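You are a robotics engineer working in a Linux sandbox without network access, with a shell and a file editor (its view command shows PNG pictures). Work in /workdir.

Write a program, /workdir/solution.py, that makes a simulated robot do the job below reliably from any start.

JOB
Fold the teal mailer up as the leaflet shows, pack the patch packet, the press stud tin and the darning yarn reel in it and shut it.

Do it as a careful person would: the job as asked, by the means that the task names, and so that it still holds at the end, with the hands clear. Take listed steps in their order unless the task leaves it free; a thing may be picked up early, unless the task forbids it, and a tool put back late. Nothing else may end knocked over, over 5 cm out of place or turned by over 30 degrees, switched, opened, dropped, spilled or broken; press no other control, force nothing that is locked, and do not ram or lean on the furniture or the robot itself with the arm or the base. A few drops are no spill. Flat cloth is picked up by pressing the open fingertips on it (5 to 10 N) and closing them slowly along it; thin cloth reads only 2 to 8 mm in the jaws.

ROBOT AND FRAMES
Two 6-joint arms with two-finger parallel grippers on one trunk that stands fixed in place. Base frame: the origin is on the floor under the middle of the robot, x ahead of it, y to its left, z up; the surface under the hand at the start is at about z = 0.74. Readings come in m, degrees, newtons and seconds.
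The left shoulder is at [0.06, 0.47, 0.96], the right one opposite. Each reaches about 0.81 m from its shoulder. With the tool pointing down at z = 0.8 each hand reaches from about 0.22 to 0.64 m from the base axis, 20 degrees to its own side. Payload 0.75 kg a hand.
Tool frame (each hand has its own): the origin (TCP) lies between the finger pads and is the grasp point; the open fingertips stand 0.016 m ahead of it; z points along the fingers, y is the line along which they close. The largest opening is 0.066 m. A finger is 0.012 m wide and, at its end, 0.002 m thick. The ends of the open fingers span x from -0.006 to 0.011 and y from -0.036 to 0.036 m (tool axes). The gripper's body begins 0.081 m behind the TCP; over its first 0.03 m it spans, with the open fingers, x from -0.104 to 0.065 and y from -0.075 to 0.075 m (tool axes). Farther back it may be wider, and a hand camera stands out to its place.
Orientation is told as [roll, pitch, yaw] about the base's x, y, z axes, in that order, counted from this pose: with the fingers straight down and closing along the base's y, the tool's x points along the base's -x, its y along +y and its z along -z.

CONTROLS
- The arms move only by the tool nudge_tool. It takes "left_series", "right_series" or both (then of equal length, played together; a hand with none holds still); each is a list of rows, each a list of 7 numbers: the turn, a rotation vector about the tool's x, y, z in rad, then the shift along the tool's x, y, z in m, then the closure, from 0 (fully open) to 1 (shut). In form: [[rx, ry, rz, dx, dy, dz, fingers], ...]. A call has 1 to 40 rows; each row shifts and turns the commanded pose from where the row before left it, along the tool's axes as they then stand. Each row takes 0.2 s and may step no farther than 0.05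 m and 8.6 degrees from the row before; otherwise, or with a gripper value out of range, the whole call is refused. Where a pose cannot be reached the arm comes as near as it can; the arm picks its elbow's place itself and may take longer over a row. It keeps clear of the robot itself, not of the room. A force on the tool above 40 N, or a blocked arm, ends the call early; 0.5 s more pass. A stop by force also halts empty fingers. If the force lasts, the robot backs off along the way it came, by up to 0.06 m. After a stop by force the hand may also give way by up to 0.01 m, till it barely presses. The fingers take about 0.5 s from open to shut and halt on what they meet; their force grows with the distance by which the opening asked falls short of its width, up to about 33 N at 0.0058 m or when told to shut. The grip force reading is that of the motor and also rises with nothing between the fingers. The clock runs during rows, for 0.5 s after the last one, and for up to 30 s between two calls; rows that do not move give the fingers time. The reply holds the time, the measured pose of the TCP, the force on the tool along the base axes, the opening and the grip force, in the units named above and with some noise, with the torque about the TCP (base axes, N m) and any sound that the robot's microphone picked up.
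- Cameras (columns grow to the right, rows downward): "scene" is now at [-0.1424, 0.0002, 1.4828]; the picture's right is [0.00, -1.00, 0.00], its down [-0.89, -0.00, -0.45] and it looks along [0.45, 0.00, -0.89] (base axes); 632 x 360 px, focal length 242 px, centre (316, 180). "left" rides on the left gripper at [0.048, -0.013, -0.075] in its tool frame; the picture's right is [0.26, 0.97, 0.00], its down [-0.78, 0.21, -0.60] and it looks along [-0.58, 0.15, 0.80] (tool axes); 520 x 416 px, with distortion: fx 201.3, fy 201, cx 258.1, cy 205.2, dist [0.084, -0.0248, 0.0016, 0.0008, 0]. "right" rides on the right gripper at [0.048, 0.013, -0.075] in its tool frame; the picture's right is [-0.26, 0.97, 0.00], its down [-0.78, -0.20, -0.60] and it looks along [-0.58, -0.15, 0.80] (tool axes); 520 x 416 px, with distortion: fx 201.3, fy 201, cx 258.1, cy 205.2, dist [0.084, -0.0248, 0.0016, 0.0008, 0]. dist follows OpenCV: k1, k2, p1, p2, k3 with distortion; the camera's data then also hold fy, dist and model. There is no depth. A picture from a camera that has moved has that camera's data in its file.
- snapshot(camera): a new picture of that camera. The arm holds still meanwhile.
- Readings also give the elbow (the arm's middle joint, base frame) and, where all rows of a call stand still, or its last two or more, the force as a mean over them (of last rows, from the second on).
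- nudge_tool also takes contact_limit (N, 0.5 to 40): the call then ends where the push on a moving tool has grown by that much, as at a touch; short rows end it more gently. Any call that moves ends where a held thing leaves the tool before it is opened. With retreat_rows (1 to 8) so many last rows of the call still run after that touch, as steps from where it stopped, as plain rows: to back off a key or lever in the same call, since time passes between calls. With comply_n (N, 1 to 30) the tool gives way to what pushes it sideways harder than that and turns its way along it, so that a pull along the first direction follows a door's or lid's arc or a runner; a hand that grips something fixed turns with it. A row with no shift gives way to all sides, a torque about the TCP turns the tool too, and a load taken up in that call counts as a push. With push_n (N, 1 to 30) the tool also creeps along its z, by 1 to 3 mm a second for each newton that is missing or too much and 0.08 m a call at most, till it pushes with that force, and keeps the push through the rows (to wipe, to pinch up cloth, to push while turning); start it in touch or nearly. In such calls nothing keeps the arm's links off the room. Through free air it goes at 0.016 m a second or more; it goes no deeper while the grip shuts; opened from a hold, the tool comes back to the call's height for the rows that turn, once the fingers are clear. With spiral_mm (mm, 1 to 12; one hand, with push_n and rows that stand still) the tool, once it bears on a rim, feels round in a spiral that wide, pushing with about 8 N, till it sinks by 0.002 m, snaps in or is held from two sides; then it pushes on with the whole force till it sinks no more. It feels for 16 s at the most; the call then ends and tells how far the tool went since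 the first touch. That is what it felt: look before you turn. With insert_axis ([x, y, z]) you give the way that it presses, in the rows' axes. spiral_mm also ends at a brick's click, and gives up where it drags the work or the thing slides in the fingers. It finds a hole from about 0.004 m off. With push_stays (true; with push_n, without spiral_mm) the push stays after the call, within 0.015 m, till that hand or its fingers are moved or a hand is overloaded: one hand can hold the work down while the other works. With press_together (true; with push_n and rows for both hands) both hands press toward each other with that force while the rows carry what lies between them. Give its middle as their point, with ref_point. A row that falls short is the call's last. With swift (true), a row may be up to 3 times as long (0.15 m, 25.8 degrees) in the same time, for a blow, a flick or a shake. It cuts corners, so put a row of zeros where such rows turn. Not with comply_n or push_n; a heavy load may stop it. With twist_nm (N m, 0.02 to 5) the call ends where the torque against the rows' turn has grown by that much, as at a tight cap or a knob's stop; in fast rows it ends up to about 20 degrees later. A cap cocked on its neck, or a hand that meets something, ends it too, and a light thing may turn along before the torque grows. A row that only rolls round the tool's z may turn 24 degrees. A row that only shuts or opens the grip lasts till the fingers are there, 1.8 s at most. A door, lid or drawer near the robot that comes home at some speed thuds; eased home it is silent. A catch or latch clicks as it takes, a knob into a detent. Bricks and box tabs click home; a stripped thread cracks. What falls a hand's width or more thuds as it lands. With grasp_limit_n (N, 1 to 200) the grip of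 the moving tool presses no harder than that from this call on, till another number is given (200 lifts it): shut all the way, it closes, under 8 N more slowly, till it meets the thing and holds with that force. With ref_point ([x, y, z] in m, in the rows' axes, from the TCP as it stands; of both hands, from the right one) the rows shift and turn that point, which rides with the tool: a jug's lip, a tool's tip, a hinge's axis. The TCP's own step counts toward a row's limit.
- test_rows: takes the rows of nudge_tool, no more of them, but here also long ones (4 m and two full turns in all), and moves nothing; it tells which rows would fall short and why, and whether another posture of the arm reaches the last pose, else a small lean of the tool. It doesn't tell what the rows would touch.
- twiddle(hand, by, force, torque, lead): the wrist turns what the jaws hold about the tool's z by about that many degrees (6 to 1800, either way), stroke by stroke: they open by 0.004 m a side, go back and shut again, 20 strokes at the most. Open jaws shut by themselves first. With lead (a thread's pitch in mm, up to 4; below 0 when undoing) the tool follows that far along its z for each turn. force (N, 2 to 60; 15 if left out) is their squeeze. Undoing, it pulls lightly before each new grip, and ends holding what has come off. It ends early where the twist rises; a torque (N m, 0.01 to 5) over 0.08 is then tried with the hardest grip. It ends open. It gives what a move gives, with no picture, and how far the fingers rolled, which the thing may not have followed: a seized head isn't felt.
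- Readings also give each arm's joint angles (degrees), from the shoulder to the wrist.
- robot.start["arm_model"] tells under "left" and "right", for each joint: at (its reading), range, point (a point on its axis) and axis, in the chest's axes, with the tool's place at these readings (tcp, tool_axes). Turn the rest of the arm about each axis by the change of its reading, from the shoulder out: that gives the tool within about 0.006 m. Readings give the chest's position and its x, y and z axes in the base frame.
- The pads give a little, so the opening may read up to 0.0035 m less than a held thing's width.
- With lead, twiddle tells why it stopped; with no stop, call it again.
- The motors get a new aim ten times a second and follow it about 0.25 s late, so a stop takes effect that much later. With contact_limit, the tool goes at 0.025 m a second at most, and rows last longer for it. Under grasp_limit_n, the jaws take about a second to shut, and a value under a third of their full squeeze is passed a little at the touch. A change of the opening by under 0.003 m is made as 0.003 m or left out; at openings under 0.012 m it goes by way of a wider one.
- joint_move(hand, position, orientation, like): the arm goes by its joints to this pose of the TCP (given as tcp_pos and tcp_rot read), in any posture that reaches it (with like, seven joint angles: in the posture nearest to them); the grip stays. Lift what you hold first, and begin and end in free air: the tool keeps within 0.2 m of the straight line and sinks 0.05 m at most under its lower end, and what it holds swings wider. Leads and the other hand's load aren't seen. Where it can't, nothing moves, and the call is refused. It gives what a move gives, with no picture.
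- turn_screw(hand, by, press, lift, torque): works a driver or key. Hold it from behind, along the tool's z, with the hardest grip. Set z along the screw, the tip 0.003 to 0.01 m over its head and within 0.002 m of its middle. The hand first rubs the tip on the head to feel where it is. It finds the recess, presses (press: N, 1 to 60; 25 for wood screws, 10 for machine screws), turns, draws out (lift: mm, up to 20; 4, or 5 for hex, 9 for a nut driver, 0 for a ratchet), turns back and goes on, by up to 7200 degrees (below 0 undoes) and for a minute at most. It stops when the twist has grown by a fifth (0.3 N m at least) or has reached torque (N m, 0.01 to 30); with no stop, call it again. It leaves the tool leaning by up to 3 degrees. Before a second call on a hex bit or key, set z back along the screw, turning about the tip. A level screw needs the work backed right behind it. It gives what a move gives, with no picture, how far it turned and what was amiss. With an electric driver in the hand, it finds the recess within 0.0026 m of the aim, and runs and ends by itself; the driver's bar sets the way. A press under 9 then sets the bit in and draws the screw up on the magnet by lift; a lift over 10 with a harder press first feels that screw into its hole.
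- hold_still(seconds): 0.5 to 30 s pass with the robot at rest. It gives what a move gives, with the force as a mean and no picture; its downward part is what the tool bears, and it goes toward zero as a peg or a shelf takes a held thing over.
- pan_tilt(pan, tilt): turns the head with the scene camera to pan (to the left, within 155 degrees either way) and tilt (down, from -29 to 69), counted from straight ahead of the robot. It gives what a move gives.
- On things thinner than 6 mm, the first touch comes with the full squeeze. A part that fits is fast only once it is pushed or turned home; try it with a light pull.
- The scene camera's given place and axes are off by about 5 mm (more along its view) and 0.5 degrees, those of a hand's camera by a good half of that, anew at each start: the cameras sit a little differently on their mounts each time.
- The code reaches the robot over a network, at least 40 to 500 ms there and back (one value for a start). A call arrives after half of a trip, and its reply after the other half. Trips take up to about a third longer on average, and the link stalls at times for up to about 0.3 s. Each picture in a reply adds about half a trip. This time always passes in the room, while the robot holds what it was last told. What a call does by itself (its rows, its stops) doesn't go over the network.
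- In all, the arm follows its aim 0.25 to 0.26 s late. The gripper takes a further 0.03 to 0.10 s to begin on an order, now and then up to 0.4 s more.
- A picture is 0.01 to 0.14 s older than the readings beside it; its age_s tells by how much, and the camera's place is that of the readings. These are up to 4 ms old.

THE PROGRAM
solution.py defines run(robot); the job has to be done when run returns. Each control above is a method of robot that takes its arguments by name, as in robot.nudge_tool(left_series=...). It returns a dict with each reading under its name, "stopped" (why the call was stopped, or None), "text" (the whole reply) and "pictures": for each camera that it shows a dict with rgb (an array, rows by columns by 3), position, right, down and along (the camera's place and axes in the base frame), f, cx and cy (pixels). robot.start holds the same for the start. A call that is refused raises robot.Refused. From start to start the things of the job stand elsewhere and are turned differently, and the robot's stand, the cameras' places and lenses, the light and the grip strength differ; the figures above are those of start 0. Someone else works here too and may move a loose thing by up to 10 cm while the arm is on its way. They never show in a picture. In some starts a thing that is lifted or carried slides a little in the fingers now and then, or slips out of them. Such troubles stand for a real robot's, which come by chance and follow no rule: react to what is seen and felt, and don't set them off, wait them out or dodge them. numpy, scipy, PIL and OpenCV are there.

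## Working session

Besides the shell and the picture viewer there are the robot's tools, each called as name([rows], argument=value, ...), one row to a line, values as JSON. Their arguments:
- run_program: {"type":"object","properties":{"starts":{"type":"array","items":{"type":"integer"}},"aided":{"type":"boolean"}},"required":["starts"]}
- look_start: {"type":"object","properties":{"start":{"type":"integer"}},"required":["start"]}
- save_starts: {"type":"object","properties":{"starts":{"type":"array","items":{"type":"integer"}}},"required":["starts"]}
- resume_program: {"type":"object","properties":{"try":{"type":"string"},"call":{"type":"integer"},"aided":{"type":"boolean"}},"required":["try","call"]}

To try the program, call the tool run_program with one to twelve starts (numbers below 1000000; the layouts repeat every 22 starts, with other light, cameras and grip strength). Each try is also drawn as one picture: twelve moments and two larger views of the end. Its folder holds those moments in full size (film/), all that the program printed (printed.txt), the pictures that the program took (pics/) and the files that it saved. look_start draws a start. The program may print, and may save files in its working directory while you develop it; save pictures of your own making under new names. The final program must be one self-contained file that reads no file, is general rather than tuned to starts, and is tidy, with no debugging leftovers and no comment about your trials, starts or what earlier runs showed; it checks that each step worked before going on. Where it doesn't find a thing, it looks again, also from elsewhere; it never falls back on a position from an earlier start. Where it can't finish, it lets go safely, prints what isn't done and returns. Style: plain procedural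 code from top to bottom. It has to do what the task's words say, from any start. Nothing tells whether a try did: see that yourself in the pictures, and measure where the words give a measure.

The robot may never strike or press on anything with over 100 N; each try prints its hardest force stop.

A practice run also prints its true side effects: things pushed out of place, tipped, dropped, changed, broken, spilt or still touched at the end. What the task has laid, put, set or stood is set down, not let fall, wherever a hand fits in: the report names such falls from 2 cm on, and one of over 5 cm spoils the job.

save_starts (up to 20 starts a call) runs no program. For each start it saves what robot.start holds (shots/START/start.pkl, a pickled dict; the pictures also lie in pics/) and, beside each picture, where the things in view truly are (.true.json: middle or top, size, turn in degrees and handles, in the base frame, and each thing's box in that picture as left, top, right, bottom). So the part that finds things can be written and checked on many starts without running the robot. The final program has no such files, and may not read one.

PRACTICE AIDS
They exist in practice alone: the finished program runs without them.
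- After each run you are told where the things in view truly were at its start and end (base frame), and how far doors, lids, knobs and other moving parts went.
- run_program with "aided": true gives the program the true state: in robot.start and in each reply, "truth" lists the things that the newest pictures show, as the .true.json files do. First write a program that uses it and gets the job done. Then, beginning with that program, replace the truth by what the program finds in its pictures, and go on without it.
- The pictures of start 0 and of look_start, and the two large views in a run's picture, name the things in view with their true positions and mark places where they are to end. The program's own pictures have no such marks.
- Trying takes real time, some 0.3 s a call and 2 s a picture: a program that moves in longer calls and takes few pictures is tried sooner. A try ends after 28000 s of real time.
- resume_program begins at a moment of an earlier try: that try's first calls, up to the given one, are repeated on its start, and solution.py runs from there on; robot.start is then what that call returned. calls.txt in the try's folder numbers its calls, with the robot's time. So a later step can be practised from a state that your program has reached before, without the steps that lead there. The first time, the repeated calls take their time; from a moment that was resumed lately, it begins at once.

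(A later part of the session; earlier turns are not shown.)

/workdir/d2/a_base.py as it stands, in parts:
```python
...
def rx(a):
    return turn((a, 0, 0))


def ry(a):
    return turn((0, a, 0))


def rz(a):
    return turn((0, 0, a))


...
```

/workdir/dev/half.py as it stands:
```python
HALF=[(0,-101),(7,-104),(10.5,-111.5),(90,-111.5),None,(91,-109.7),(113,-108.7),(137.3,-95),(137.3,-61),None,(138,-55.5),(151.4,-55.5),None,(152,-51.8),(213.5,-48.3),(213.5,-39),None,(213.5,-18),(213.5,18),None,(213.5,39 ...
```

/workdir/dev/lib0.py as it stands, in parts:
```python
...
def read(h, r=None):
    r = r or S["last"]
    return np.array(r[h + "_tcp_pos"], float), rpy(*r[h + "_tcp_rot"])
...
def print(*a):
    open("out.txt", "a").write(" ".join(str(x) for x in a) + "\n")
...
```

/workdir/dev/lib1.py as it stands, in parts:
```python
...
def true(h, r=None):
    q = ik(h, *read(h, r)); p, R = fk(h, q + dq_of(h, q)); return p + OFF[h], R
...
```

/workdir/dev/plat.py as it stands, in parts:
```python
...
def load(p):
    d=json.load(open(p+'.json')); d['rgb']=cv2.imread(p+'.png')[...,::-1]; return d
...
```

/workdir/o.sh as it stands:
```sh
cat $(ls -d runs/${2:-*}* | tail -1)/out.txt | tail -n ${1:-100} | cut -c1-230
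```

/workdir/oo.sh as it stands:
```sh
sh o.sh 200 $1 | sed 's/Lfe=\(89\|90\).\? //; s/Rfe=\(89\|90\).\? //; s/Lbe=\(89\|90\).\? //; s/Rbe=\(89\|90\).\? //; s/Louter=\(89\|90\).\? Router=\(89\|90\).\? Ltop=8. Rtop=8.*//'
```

resume_program(try="033_start6", call=231, aided=true)

```text
start 6: the program ran to its end; ended at 411 s after 32 calls; force stops 0; side effects: none; picture: runs/034_start6/film.png
truly, at the start (base frame, m): teal mailer middle [0.371, -0.022, 0.741], turned -92.0 degrees; patch packet middle [0.523, 0.274, 0.749], turned 18.0 degrees; teal mailer inside top [0.375, -0.022, 0.743], turned -92.0 degrees; press stud tin middle [0.378, -0.311, 0.75], turned -125.0 degrees; darning yarn reel middle [0.505, -0.221, 0.755], turned -123.0 degrees; teal mailer right front ear middle [0.286, -0.133, 0.741], turned to -0.0 degrees (shut 90.0, open 0.0); teal mailer right outer wall middle [0.367, -0.144, 0.741], turned to -0.0 degrees (shut 90.0, open 0.0); teal mailer right wall top middle [0.367, -0.176, 0.741], turned to 0.0 degrees (shut 90.0, open 0.0); teal mailer right inner wall middle [0.366, -0.208, 0.741], turned to 0.0 degrees (shut 90.0, open 0.0); teal mailer left outer wall middle [0.375, 0.101, 0.741], turned to -0.0 degrees (shut 90.0, open 0.0); teal mailer left front ear middle [0.293, 0.094, 0.741], turned to -0.0 degrees (shut 90.0, open 0.0); teal mailer left wall top middle [0.376, 0.133, 0.741], turned to 0.0 degrees (shut 90.0, open 0.0); teal mailer right back ear middle [0.449, -0.138, 0.741], turned to 0.0 degrees (shut 90.0, open 0.0); teal mailer front wall middle [0.288, -0.019, 0.741], turned to 0.0 degrees (shut 90.0, open 0.0); teal mailer left inner wall middle [0.377, 0.165, 0.741], turned to 0.0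 degrees (shut 90.0, open 0.0); teal mailer left back ear middle [0.456, 0.09, 0.741], turned to 0.0 degrees (shut 90.0, open 0.0)
truly, at the end (base frame, m): teal mailer middle [0.391, 0.002, 0.741], turned -93.0 degrees; teal mailer right wall top middle [0.386, -0.088, 0.8], turned to 83.2 degrees (shut 90.0, open 0.0); teal mailer right outer wall middle [0.386, -0.091, 0.771], turned to 89.6 degrees (shut 90.0, open 0.0); teal mailer back wall middle [0.444, -0.001, 0.771], turned to 91.1 degrees (shut 90.0, open 0.0); teal mailer lid middle [0.392, 0.002, 0.797], turned to 91.4 degrees (shut 90.0, open 0.0); teal mailer tuck flap middle [0.34, 0.005, 0.769], turned to 88.1 degrees (shut 90.0, open 0.0); teal mailer front wall middle [0.337, 0.006, 0.77], turned to 89.3 degrees (shut 90.0, open 0.0); teal mailer left wall top middle [0.397, 0.092, 0.8], turned to 86.0 degrees (shut 90.0, open 0.0); teal mailer left inner wall middle [0.396, 0.088, 0.771], turned to 93.3 degrees (shut 90.0, open 0.0); mailer leaflet middle [0.803, 0.042, 0.873], turned -96.0 degrees
truly, parts that move: teal mailer right front ear turns from 90 (shut) to 0 (open) degrees: -0 at the start, -0 to 89.5 on the way, 89.5 at the end; teal mailer right outer wall turns from 90 (shut) to 0 (open) degrees: -0 at the start, -0 to 89.6 on the way, 89.6 at the end; teal mailer right wall top turns from 90 (shut) to 0 (open) degrees: 0 at the start, 0 to 83.2 on the way, 83.2 at the end; teal mailer right inner wall turns from 90 (shut) to 0 (open) degrees: 0 at the start, 0 to 96.1 on the way, 96.1 at the end; teal mailer left outer wall turns from 90 (shut) to 0 (open) degrees: -0 at the start, -0 to -0 on the way, -0 at the end; teal mailer left front ear turns from 90 (shut) to 0 (open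) degrees: -0 at the start, -0 to 89.5 on the way, 89.5 at the end; teal mailer left wall top turns from 90 (shut) to 0 (open) degrees: 0 at the start, 0 to 86 on the way, 86 at the end; teal mailer right back ear turns from 90 (shut) to 0 (open) degrees: 0 at the start, 0 to 89.5 on the way, 89.5 at the end
```

```bash
cd /workdir && sh oo.sh 034
```

```text
lid50 #0 t 374 p [  3.5 390.2   0.1] r [ 0.  -0.  -0.6] front=90 back=91 lid=47 tuck=115 Lwing=94 Rwing=95 
   >> stopped in row 2 (left hand): the held thing left the tool; the commanded pose is now the measured one
lid50 #2 t 377 p [  3.4 390.5   0.2] r [ 0.2 -0.1 -0.6] front=90 back=91 lid=45 tuck=111 Lwing=94 Rwing=95 
lid58 #3 t 379 p [  3.7 391.    0.2] r [ 0.3 -0.1 -0.6] front=90 back=91 lid=49 tuck=112 Lwing=94 Rwing=95 
lid58 #5 t 382 p [  0.8 393.5  -0. ] r [ 0.1  0.  -2.6] front=90 back=91 lid=54 tuck=109 Lwing=94 Rwing=95 
lid69 #6 t 384 p [  1.1 394.2   0.1] r [ 0.3 -0.  -3.2] front=90 back=91 lid=63 tuck=111 Lwing=94 Rwing=95 
lid69 #8 t 385 p [  1.4 394.2  -0. ] r [ 0.1  0.  -3.4] front=90 back=91 lid=64 tuck=110 Lwing=94 Rwing=95 
== MARK entered t 384.8
lid80 #10 t 387 p [ -0.5 390.4   0.2] r [ 0.3 -0.1 -3.9] front=89 back=91 lid=75 tuck=101 Lwing=94 Rwing=95 
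off #12 t 389 p [ -0.4 393.8   0. ] r [ 0.4 -0.  -3.5] front=89 back=91 lid=73 tuck=102 Lwing=94 Rwing=95 
home #14 t 396 p [ -0.8 393.2   0.2] r [ 0.5 -0.1 -3.5] front=89 back=91 lid=92 tuck=88 Lwing=94 Rwing=95 
free #15 t 400 p [ -2.  391.4   0.1] r [ 0.2 -0.  -3.4] front=89 back=91 lid=91 tuck=88 Lwing=94 Rwing=95 
free #16 t 411 p [ -2.  391.4   0.1] r [ 0.2 -0.  -3.4] front=89 back=91 lid=91 tuck=88 Lwing=94 Rwing=95 
== MARK shut t 411.1
```

View /workdir/runs/034_start6/film.png

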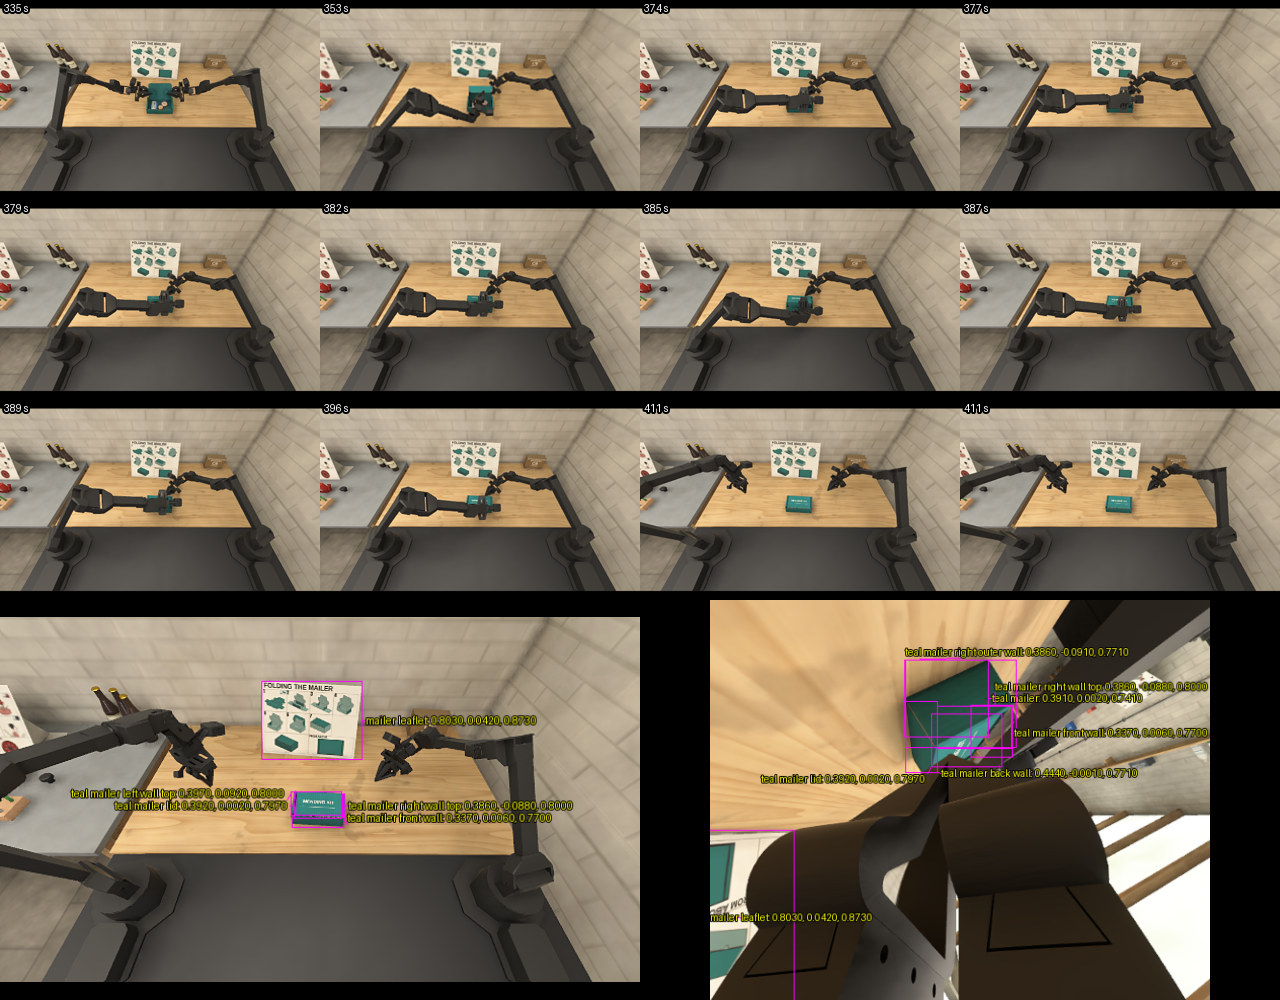

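```bash
cd /workdir
tail -c 1500 runs/034_start6/printed.txt; ls runs/034_start6
```

```text
calls.txt
film
film.png
log.pkl
out.txt
pics
printed.txt
res.pkl
solution.py
state.pkl
```

```bash
cd /workdir && python3 - <<'E'
import json,glob,cv2,numpy as np
for n in range(20):
    T=json.load(open(glob.glob(f'shots/{n}/pics/*scene.true.json')[0]))
    T=T if isinstance(T,list) else T.get('things',T)
    d={t['name']:t for t in T}
    f=lambda k:("%s(%4.0f,%4.0f,%.1f|%4.0f)"%(k[:5],-d[k]['centre'][1]*1000,d[k]['centre'][0]*1000,d[k]['centre'][2]*1000-740,d[k]['yaw']) if k in d else k+'-')
    print(n,*[f(k) for k in ('teal mailer','patch packet','press stud tin','darning yarn reel','mailer leaflet')],[k for k in d if not k.startswith(('teal','patch','press','darn','mailer'))])
ims=[cv2.imread(glob.glob(f'shots/{n}/pics/*scene.png')[0])[20:260,110:520] for n in range(20)]
cv2.imwrite('v/a.png',np.vstack([np.hstack(ims[i:i+4]) for i in range(0,20,4)]))
E
cat dev/flatfit.py dev/armerr.py dev/e2.py; grep -n "def project" -A14 dev/lib0.py
```

```text
0 teal (  61, 367,1.0|-109) patch(-206, 491,9.0|  33) press( 326, 392,10.0| -70) darni( 290, 536,15.0| -91) mailer leaflet- []
1 teal ( -39, 376,1.0|-100) patch(-331, 345,9.0|   4) press( 319, 364,10.0| -50) darni( 291, 538,15.0|-115) mailer leaflet- []
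2 teal (  29, 352,1.0|-116) patch(-240, 298,9.0| -32) press( 279, 314,10.0| -78) darni( 293, 455,15.0| -68) mailer leaflet- []
3 teal (  14, 329,1.0| -96) patch(-223, 472,9.0| -27) press( 222, 417,10.0| -58) darni( 176, 590,15.0|-101) mailer leaflet- []
4 teal (  39, 355,1.0| -57) patch(-232, 396,9.0| -19) press( 260, 302,10.0| -53) darni( 346, 446,15.0| -65) mailer leaflet- []
5 teal ( -29, 362,1.0|-122) patch(-318, 477,9.0| -39) press( 216, 335,10.0| -78) darni( 253, 495,15.0|-122) mailer leaflet- []
6 teal (  22, 371,1.0| -92) patch(-274, 523,9.0|  18) press( 311, 378,10.0|-125) darni( 221, 505,15.0|-123) mailer leaflet- []
7 teal ( -22, 335,1.0|-109) patch(-277, 462,9.0| -20) press( 267, 370,10.0| -89) darni( 222, 539,15.0| -57) mailer leaflet- []
8 teal (  11, 389,1.0| -52) patch(-347, 399,9.0| -22) press( 320, 290,10.0|-102) darni( 245, 448,15.0| -93) mailer leaflet- []
9 teal (  13, 392,1.0| -88) patch(-255, 471,9.0|  14) press( 229, 294,10.0|-127) darni( 241, 562,15.0|-114) mailer leaflet- []
10 teal (  17, 366,1.0| -94) patch(-297, 496,9.0| -14) press( 352, 380,10.0| -83) darni( 235, 514,15.0| -62) mailer leaflet- []
11 teal (  44, 352,1.0| -81) patch(-344, 424,9.0|  31) press( 337, 365,10.0|-115) darni( 323, 434,15.0|-104) mailer leaflet- []
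12 teal ( -33, 357,1.0|-119) patch(-314, 408,9.0| -27) press( 224, 411,10.0| -56) darni( 321, 496,15.0|-125) mailer leaflet- []
13 teal (  88, 388,1.0|-116) patch(-172, 320,9.0| -24) press( 326, 386,10.0| -91) darni( 327, 466,15.0|-108) mailer leaflet- []
14 teal (   2, 319,1.0|-103) patch(-281, 366,9.0| -36) press( 347, 385,10.0| -53) darni( 263, 540,15.0| -99) mailer leaflet- []
15 teal (  63, 372,1.0| -75) patch(-271, 482,9.0|  11) press( 325, 355,10.0| -59) darni( 267, 515,15.0| -89) mailer leaflet- []
16 teal ( -20, 339,1.0|-108) patch(-327, 384,9.0|  25) press( 279, 373,10.0|-112) darni( 272, 561,15.0| -58) mailer leaflet- []
17 teal (  42, 370,1.0| -80) patch(-172, 534,9.0| -36) press( 327, 391,10.0| -79) darni( 311, 517,15.0| -90) mailer leaflet- []
18 teal (  61, 342,1.0| -64) patch(-261, 413,9.0|  28) press( 313, 337,10.0|-102) darni( 328, 446,15.0| -97) mailer leaflet- []
19 teal ( -15, 324,1.0|-100) patch(-330, 342,9.0|  -9) press( 206, 439,10.0| -56) darni( 198, 512,15.0| -82) mailer leaflet- []
exec(open('/workdir/dev/lib0.py').read()); print=_print
from scipy.optimize import least_squares
import sys,os
HALF=[(0,-101.5),(7,-104.5),(10,-111.5),(90,-111.5),(118,-109),(137,-96),(137,-57),None,(137,-54),(151,-54),(151,-51),(214,-49),(214,49),(151,51),(151,54),(137,54),None,(137,57),(137,96),(118,109),(90,111.5),None,(90,116),(105,127),(118,145),(126,165),(126,198),(82,213),None,(76,217),(76,252),(71,263),(60,268),(0,268)]
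if os.path.exists('dev/half.py'): exec(open('dev/half.py').read())
def samples():
    P=[];N=[]
    for a,b in zip(HALF[:-1],HALF[1:]):
        if a is None or b is None: continue
        a=np.array(a,float);b=np.array(b,float);l=np.linalg.norm(b-a)
        if l<4: continue
        k=max(1,int(l/4)); t=(b-a)/l
        for u in (np.arange(k)+.5)/k:
            for s in (1,-1):
                p=a+(b-a)*u; P.append([s*p[0]/1e3,p[1]/1e3,0.0028]); N.append([s*t[1],-t[0],0])
    return np.array(P),np.array(N)
def teal(rgb):
    f=rgb.astype(np.float32); return (f[...,1]-f[...,0])/(f[...,1]+f[...,0]+30)
def samp(im,uv): return cv2.remap(im,uv[...,0].astype(np.float32),uv[...,1].astype(np.float32),cv2.INTER_LINEAR,borderValue=float('nan'))
def fit(pic,B):
    P,N=samples(); P=P@B[1].T+B[0]; N=N@B[1].T
    f=pic['rgb'].astype(np.float32); T=teal(pic['rgb']); G=cv2.GaussianBlur(f[...,1]-f[...,0],(0,0),0.6); V=f.max(2)
    c0,Rc=campose(pic); x=np.zeros(6)
    pose=lambda x:(c0+x[:3],rv2m(x[3:])@Rc)
    for rad in (25,18,12,8,5,4,4):
        uv=project(pic,P,pose(x)); n=project(pic,P+N*1e-4,pose(x))-uv; tt=project(pic,P+np.cross(N,[0,0,1])*1e-4,pose(x))-uv
        m=np.stack([tt[:,1],-tt[:,0]],1); m/=np.linalg.norm(m,axis=1)[:,None]+1e-12; m*=np.sign((m*n).sum(1))[:,None]
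        s=np.arange(-rad-3,rad+3.01,0.5); Q=uv[:,None]+m[:,None]*s[None,:,None]
        t=samp(T,Q); v=samp(V,Q); g=samp(G,Q)
        d=g[:,5:-7]-g[:,7:-5]; ok=(t[:,:-12]>0.15)&(t[:,12:]<-0.02)&(v[:,12:]>70)
        d=np.where(ok,d,0); d=np.nan_to_num(d); k=d.argmax(1); i=np.arange(len(k)); good=(d[i,k]>5)&(k>0)&(k<d.shape[1]-1)&(((P-pose(x)[0])@pose(x)[1][:,2])>0.03)
        k=np.clip(k,1,d.shape[1]-2); gg=np.stack([g[i,k+o] for o in range(1,12)],1); mid=(gg[:,0]+np.maximum(gg[:,-1],-10))/2
        off=((np.clip((gg-gg[:,-1:]*0)/(gg[:,:1]+1e-3),0,1)).sum(1)-5.5)*0.5
        off=((np.clip((gg-gg[:,-1:])/(gg[:,:1]-gg[:,-1:]+1e-3),0,1)).sum(1)-5.5)*0.5
        tgt=uv+m*(s[k+6]+off)[:,None]; good&=np.isfinite(off)
        r=lambda x:np.r_[((project(pic,P[good],pose(x))-tgt[good])*m[good]).sum(1),x[:3]/0.015,x[3:]/0.08]
        x=least_squares(r,x,loss='cauchy',f_scale=max(0.6,rad/6)).x
    e=r(x)[:-6]
    return pose(x),x,good.sum(),np.median(abs(e))
if __name__=='__main__':
  xs=np.arange(0,0.23,0.00025); ys=np.arange(0.28,-0.12,-0.00025)
  acc=0;wt=0;out=[]
  for run,B in (('004_start6',(np.array([0.371,-0.022,0.74]),rz(-92))),('004_start9',(np.array([0.392,-0.013,0.74]),rz(-88)))):
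    L=pickle.load(open(f'runs/{run}/log.pkl','rb'))
    for e in L:
        pose,x,n,res=fit(e['pic'],B); h=e['cam']
        out.append((run,e,pose,n,res))
        if h!='scene':
            p,R=read(h,e); dR=rv2m(x[3:]); tip=pose[0]+dR@(p+0.016*R[:,2]-campose(e['pic'])[0])-(p+0.016*R[:,2])
            print(h[0],n,round(res,2),'tip',(tip*1000).round(1),'rot tool',np.degrees(R.T@x[3:]).round(1),e[h+'_joint angles'])
        else: print(n,res,x)
        if h=='scene' or n<90: continue
        for s in (1,-1):
            X,Y=np.meshgrid(xs*s,ys); P=np.stack([X,Y,X*0+0.0028],-1)@B[1].T+B[0]
            uv=project(e['pic'],P,pose).astype(np.float32); f=e['pic']['rgb']
            m=cv2.erode(((cv2.morphologyEx(f.max(2),cv2.MORPH_CLOSE,np.ones((9,9))))>95).astype(np.float32),np.ones((7,7)))
            D=P-pose[0]; w=cv2.remap(m,uv[...,0],uv[...,1],cv2.INTER_LINEAR)*(0.1*abs(D[...,2])/np.linalg.norm(D,axis=2)**2)**5*(D@pose[1][:,2]>0.04)
            acc=acc+cv2.remap(f,uv[...,0],uv[...,1],cv2.INTER_CUBIC)*w[...,None]; wt=wt+w
  im=(acc/(wt[...,None]+1e-12)).astype(np.uint8).copy()
  for x in range(0,230,10): cv2.line(im,(x*4,0),(x*4,1600),(255,255,255),1) if x%50==0 else [cv2.circle(im,(x*4,y*4),1,(255,0,0),-1) for y in range(0,400,10)]
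  for y in range(-100,280,50): cv2.line(im,(0,(280-y)*4),(920,(280-y)*4),(255,255,255),1); cv2.putText(im,str(y),(2,(280-y)*4-3),0,0.6,(0,0,0))
  cv2.imwrite('v/a.png',im[...,::-1]); pickle.dump([(r,{k:v for k,v in e.items()},p,n,res) for r,e,p,n,res in out],open('dev/fits.pkl','wb'))
exec(open('/workdir/dev/lib0.py').read()); print=_print
from scipy.optimize import least_squares
F=pickle.load(open('dev/fits.pkl','rb'))
for run in ('004_start6','004_start9'):
  for h in HANDS:
    D=[(e,p,n) for r,e,p,n,res in F if r==run and e['cam']==h and n>100]
    def res(x,mode):
        o=[]
        for e,(c,Rc),n in D:
            p,R=read(h,e); c0,R0c=campose(e['pic']); q=ik(h,p,R)
            tc=R.T@(c0-p); Rm=R.T@R0c
            dq=x[:6].copy()
            if mode>0:
                w=p-0.2*R[:,2]; rr=np.hypot(w[0]-0.06,abs(w[1])-0.47)
                dq[1]+=x[15]*(rr-0.45)*10; dq[2]+=x[16]*(np.sin(np.radians(q[1]+q[2]))-0.85); dq[4]+=x[17]*np.hypot(R[0,2],R[1,2])*np.cos(np.radians(q[3])); dq[3]+=x[18]*np.hypot(R[0,2],R[1,2])*np.sin(np.radians(q[3]))
            p1,R1=fk(h,q+dq)
            cm=p1+R1@(tc+x[6:9]/1000)+x[12:15]/1000; Rcm=R1@rv2m(np.radians(x[9:12]))@Rm
            tt=R0c.T@(p+0.016*R[:,2]-c0)
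            o.append(np.r_[((c+Rc@tt)-(cm+Rcm@tt))*1000,np.degrees(m2rv(Rc@Rcm.T))*2])
        return np.r_[np.ravel(o),x[:6]/3,x[6:9]/2,x[9:12]/0.3,x[12:15]/3,x[15:]/5]
    for mode in (0,1):
        s=least_squares(res,np.zeros(19),args=(mode,),loss='soft_l1'); r=s.fun[:len(D)*6].reshape(-1,6)
        print(run,h,mode,s.x.round(1),'rms',np.sqrt((r**2).mean(0)).round(1))
def run(robot):
    init(robot)
    park={"left":([0.35,0.33,1.0],aim(-30,0)),"right":([0.35,-0.33,1.0],aim(30,0))}
    move(left=[park["left"]],right=[park["right"]])
    robot.pan_tilt(pan=0,tilt=52)
    angles(); box_truth()
    print(robot.test_rows(left_series=[[0,0,0,0,0,0.05,0],[0,0,0,-0.6,0,0.0,0]])["text"])
    for h in HANDS:
        s=SIDE[h]
        for (x,y,z,az,t,ro) in [(0.16,0,0.16,30,0,0),(0.12,0.0,0.08,30,0,0),(0.12,0.0,0.08,-30,0,0),(0.12,0.0,0.08,90,0,0),(0.10,0.10,0.10,45,10,0),(0.05,0.08,0.10,45,25,0),(0.0,0.18,0.10,45,40,0),(0.05,0.02,0.08,0,30,90),(0.15,0.02,0.06,0,45,90),(0.15,0.0,0.10,0,0,90),(0.12,-0.05,0.12,0,0,0),(0.04,-0.03,0.07,20,15,0),(0.16,0,0.16,30,0,0)]:
            R=A(90+s*(90-az),t,s*ro)
            move(**{h:[(W(s*x,y,z),R),(None,None),(None,None)]})
            show("",[h]); print(S["last"][h+"_joint angles"], ik(h,*S["cmd"][h]).round(1))
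            snap(h)
        move(**{h:[park[h]]})
    done()
94:def project(pic, P, pose=None):
95-    c, R = pose if pose is not None else campose(pic)
96-    Q = (np.asarray(P, float) - c) @ R
97-    z = np.maximum(Q[..., 2], 1e-4); x = Q[..., 0] / z; y = Q[..., 1] / z
98-    if pic.get("dist") is not None:
99-        k1, k2, p1, p2, _ = pic["dist"]; r2 = np.minimum(x * x + y * y, 3.0); g = 1 + k1 * r2 + k2 * r2 * r2
100-        x, y = x * g + 2 * p1 * x * y + p2 * (r2 + 2 * x * x), y * g + p1 * (r2 + 2 * y * y) + 2 * p2 * x * y
101-    return np.stack([pic["f"] * x + pic["cx"], pic.get("fy", pic["f"]) * y + pic["cy"]], -1)
102-def campose(pic):
103-    R = np.array([pic["right"], pic["down"], pic["along"]], float).T
104-    u, _, v = np.linalg.svd(R)
105-    return np.array(pic["position"], float), u @ v
106-_out = []
107-_print = print
108-def print(*a):
```

View /workdir/v/a.png

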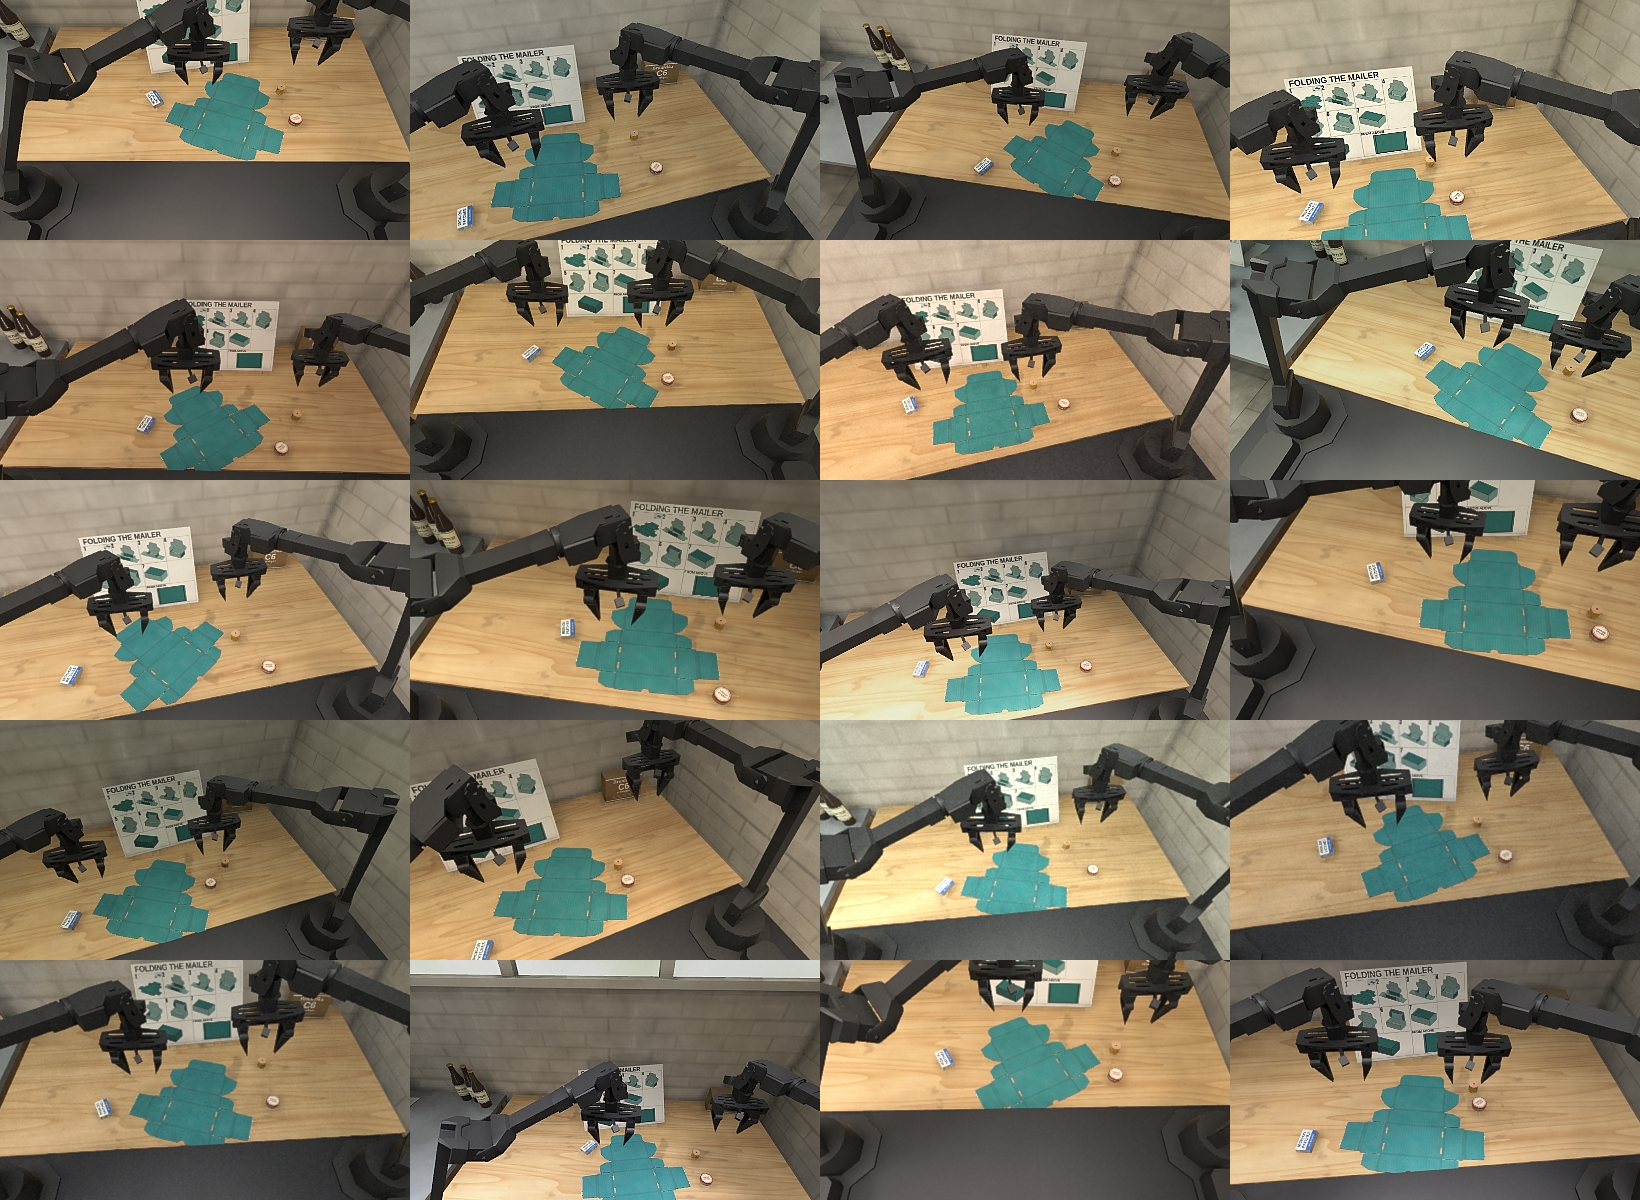

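```bash
cd /workdir && python3 - <<'E'
import pickle,glob
for r in ('020','023','027','028','031','034'):
    L=pickle.load(open(glob.glob('runs/'+r+'*')[0]+'/log.pkl','rb'))
    print(r,[(i,e['cam'][0],e['tag']) for i,e in enumerate(L) if e['cam']!='scene'])
e=L[1]; print({k:(v if k!='rgb' else v.shape) for k,v in e['pic'].items()}); print(e['truth'][0]); print(e['reply'].keys())
E
python3 lv.py 028 2 4 6 9 c=2 s=1.6 && cp v/a.png v/b.png
```

```text
020 [(6, 'l', 'shown'), (8, 'r', 'both'), (11, 'r', 'back'), (15, 'l', 'free'), (17, 'l', 'pushed left back ear'), (19, 'l', 'free'), (21, 'l', 'pushed left front ear'), (23, 'l', 'free'), (25, 'l', 'swapped'), (27, 'r', 'pushed right back ear'), (29, 'r', 'free'), (31, 'r', 'pushed right front ear'), (33, 'r', 'free'), (35, 'r', 'under'), (40, 'r', 'arc3'), (44, 'r', 'arc6'), (48, 'r', 'shut'), (50, 'r', 'free')]
023 [(2, 'r', '164'), (4, 'r', '174'), (6, 'r', '182'), (8, 'l', '182'), (12, 'l', 'free')]
027 [(1, 'r', 'look'), (2, 'l', 'look'), (4, 'r', 'low squeeze'), (6, 'r', 'low squeeze down'), (8, 'r', 'free'), (10, 'r', 'press5'), (12, 'r', 'press12'), (14, 'r', 'press22'), (16, 'r', 'free')]
028 [(2, 'r', 'swapped'), (5, 'l', 'in'), (7, 'l', 'rolled'), (9, 'l', 'pressed'), (12, 'l', 'tray'), (13, 'r', 'tray'), (14, 'l', 'grasp'), (16, 'l', 'put'), (18, 'r', 'grasp'), (20, 'r', 'put'), (22, 'r', 'grasp'), (24, 'r', 'put'), (27, 'l', 'tuck'), (29, 'l', 'free'), (31, 'l', 'wing'), (33, 'r', 'wing'), (35, 'l', 'wings'), (36, 'r', 'wings')]
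031 [(6, 'l', 'wings90'), (8, 'l', 'wings130'), (10, 'l', 'wings160'), (12, 'l', 'wings free'), (16, 'l', 'tuck115'), (18, 'l', 'tuck free')]
034 [(2, 'l', 'lid50'), (5, 'l', 'lid58'), (8, 'l', 'lid69'), (10, 'l', 'lid80'), (12, 'l', 'off'), (14, 'l', 'home')]
{'position': array([-0.1298,  0.    ,  1.4965]), 'right': array([ 2.e-04, -1.e+00,  0.e+00]), 'down': array([-7.889e-01, -1.000e-04, -6.145e-01]), 'along': array([ 6.145e-01,  1.000e-04, -7.889e-01]), 'f': 235.3, 'cx': 316.0, 'cy': 180.0, 'age_s': 0.042, 'rgb': (360, 632, 3)}
{'name': 'teal mailer', 'centre': [0.39, -0.003, 0.741], 'size': [0.186, 0.108, 0.003], 'yaw': -91.0, 'tilt': 0, 'foot_top_z': [0.74, 0.743]}
dict_keys(['stopped', 'text', 't', 'left_tcp_pos', 'left_tcp_rot', 'left_ft_force', 'left_moment', 'left_finger_gap', 'left_grip_force', 'left_joint angles', 'left_elbow', 'right_tcp_pos', 'right_tcp_rot', 'right_ft_force', 'right_moment', 'right_finger_gap', 'right_grip_force', 'right_joint angles', 'right_elbow', "left joints allow a turn about the tool's z of", 'chest position', 'chest axes', 'head pan, tilt', 'stopped in row 2 (left hand)', 'truth'])
```

View /workdir/v/a.png

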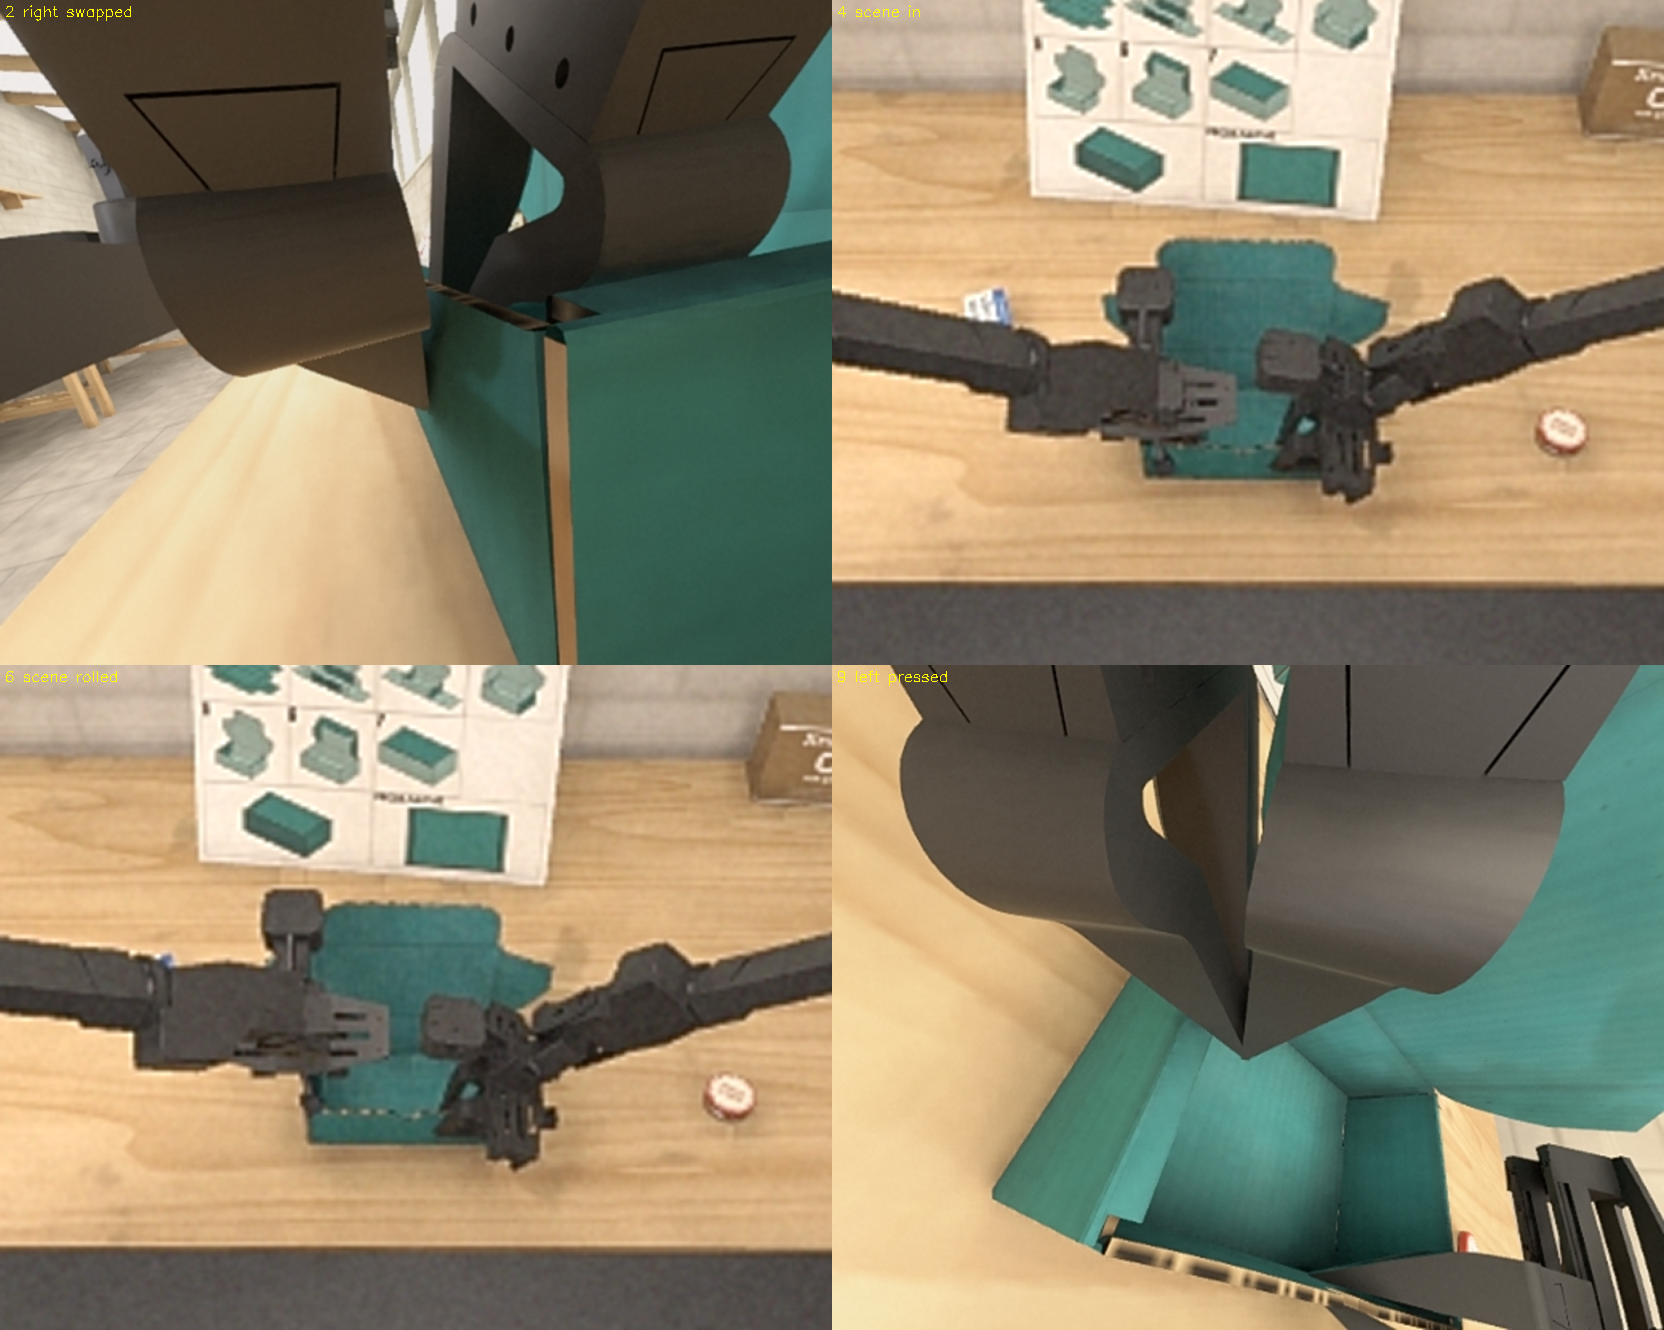

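```bash
cd /workdir && python3 - <<'E'
import pickle,cv2,numpy as np
exec(open('d2/a_base.py').read())
def proj(P,Q):
    x=Q[:,0]/Q[:,2]; y=Q[:,1]/Q[:,2]; k1,k2,p1,p2,_=P['dist']; r2=x*x+y*y; g=1+k1*r2+k2*r2*r2
    return np.c_[P['f']*(x*g+2*p1*x*y+p2*(r2+2*x*x))+P['cx'],P['fy']*(y*g+p1*(r2+2*y*y)+2*p2*x*y)+P['cy']]
ims=[]
for n,h in ((0,'left'),(4,'left'),(12,'left'),(0,'right'),(14,'right'),(17,'right')):
    st=pickle.load(open(f'shots/{n}/start.pkl','rb')); P=st['pictures'][h]
    ro,pi,ya=st[h+'_tcp_rot']; R=rz(ya)@ry(pi)@rx(ro)@np.diag([-1.,1,-1]); Rc=np.array([P['right'],P['down'],P['along']])@R; c=R.T@(np.array(P['position'])-st[h+'_tcp_pos'])*1000
    print(n,h,c.round(1),Rc.round(3).ravel(),P['f'],P['fy'],P['cx'],P['cy'],P['dist'],st[h+'_finger_gap'])
    im=np.ascontiguousarray(P['rgb'][110:260,130:390,::-1]); im=(255*(im/255.)**0.6).astype(np.uint8); im=cv2.resize(im,None,fx=3,fy=3,interpolation=cv2.INTER_CUBIC)
    for s in (-1,1):
        for u in proj(P,(np.array([[-6,33*s,16],[6,33*s,16],[6,35*s,16]])-c)@Rc.T): cv2.circle(im,tuple(((u-[130,110]+0.5)*3).astype(int)),2,(0,0,255),-1)
    ims.append(im)
cv2.imwrite('v/a.png',np.vstack([np.hstack([ims[i],ims[i+3]]) for i in range(3)]))
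E
```

```text
0 left [ 47.7 -13.7 -74.6] [ 0.257  0.967  0.    -0.775  0.206 -0.597 -0.577  0.153  0.802] 201.3 201.0 258.1 205.2 [ 0.084  -0.0248  0.0016  0.0008  0.    ] 0.066
4 left [ 47.9 -14.  -74.4] [ 0.257  0.966  0.    -0.776  0.206 -0.596 -0.576  0.153  0.803] 201.3 201.0 258.1 205.2 [ 0.084  -0.0248  0.0016  0.0008  0.    ] 0.0659
12 left [ 47.4 -12.2 -74.2] [ 0.258  0.966 -0.001 -0.775  0.206 -0.597 -0.576  0.155  0.802] 201.3 201.0 258.1 205.2 [ 0.084  -0.0248  0.0016  0.0008  0.    ] 0.066
0 right [ 47.9  12.4 -74.3] [-0.255  0.967 -0.    -0.775 -0.204 -0.597 -0.578 -0.152  0.802] 201.3 201.0 258.1 205.2 [ 0.084  -0.0248  0.0016  0.0008  0.    ] 0.066
14 right [ 48.1  12.3 -74.1] [-0.255  0.967 -0.001 -0.776 -0.205 -0.597 -0.577 -0.152  0.802] 201.3 201.0 258.1 205.2 [ 0.084  -0.0248  0.0016  0.0008  0.    ] 0.066
17 right [ 48.7  12.4 -74.5] [-0.257  0.966  0.001 -0.775 -0.205 -0.598 -0.578 -0.155  0.802] 201.3 201.0 258.1 205.2 [ 0.084  -0.0248  0.0016  0.0008  0.    ] 0.066
```

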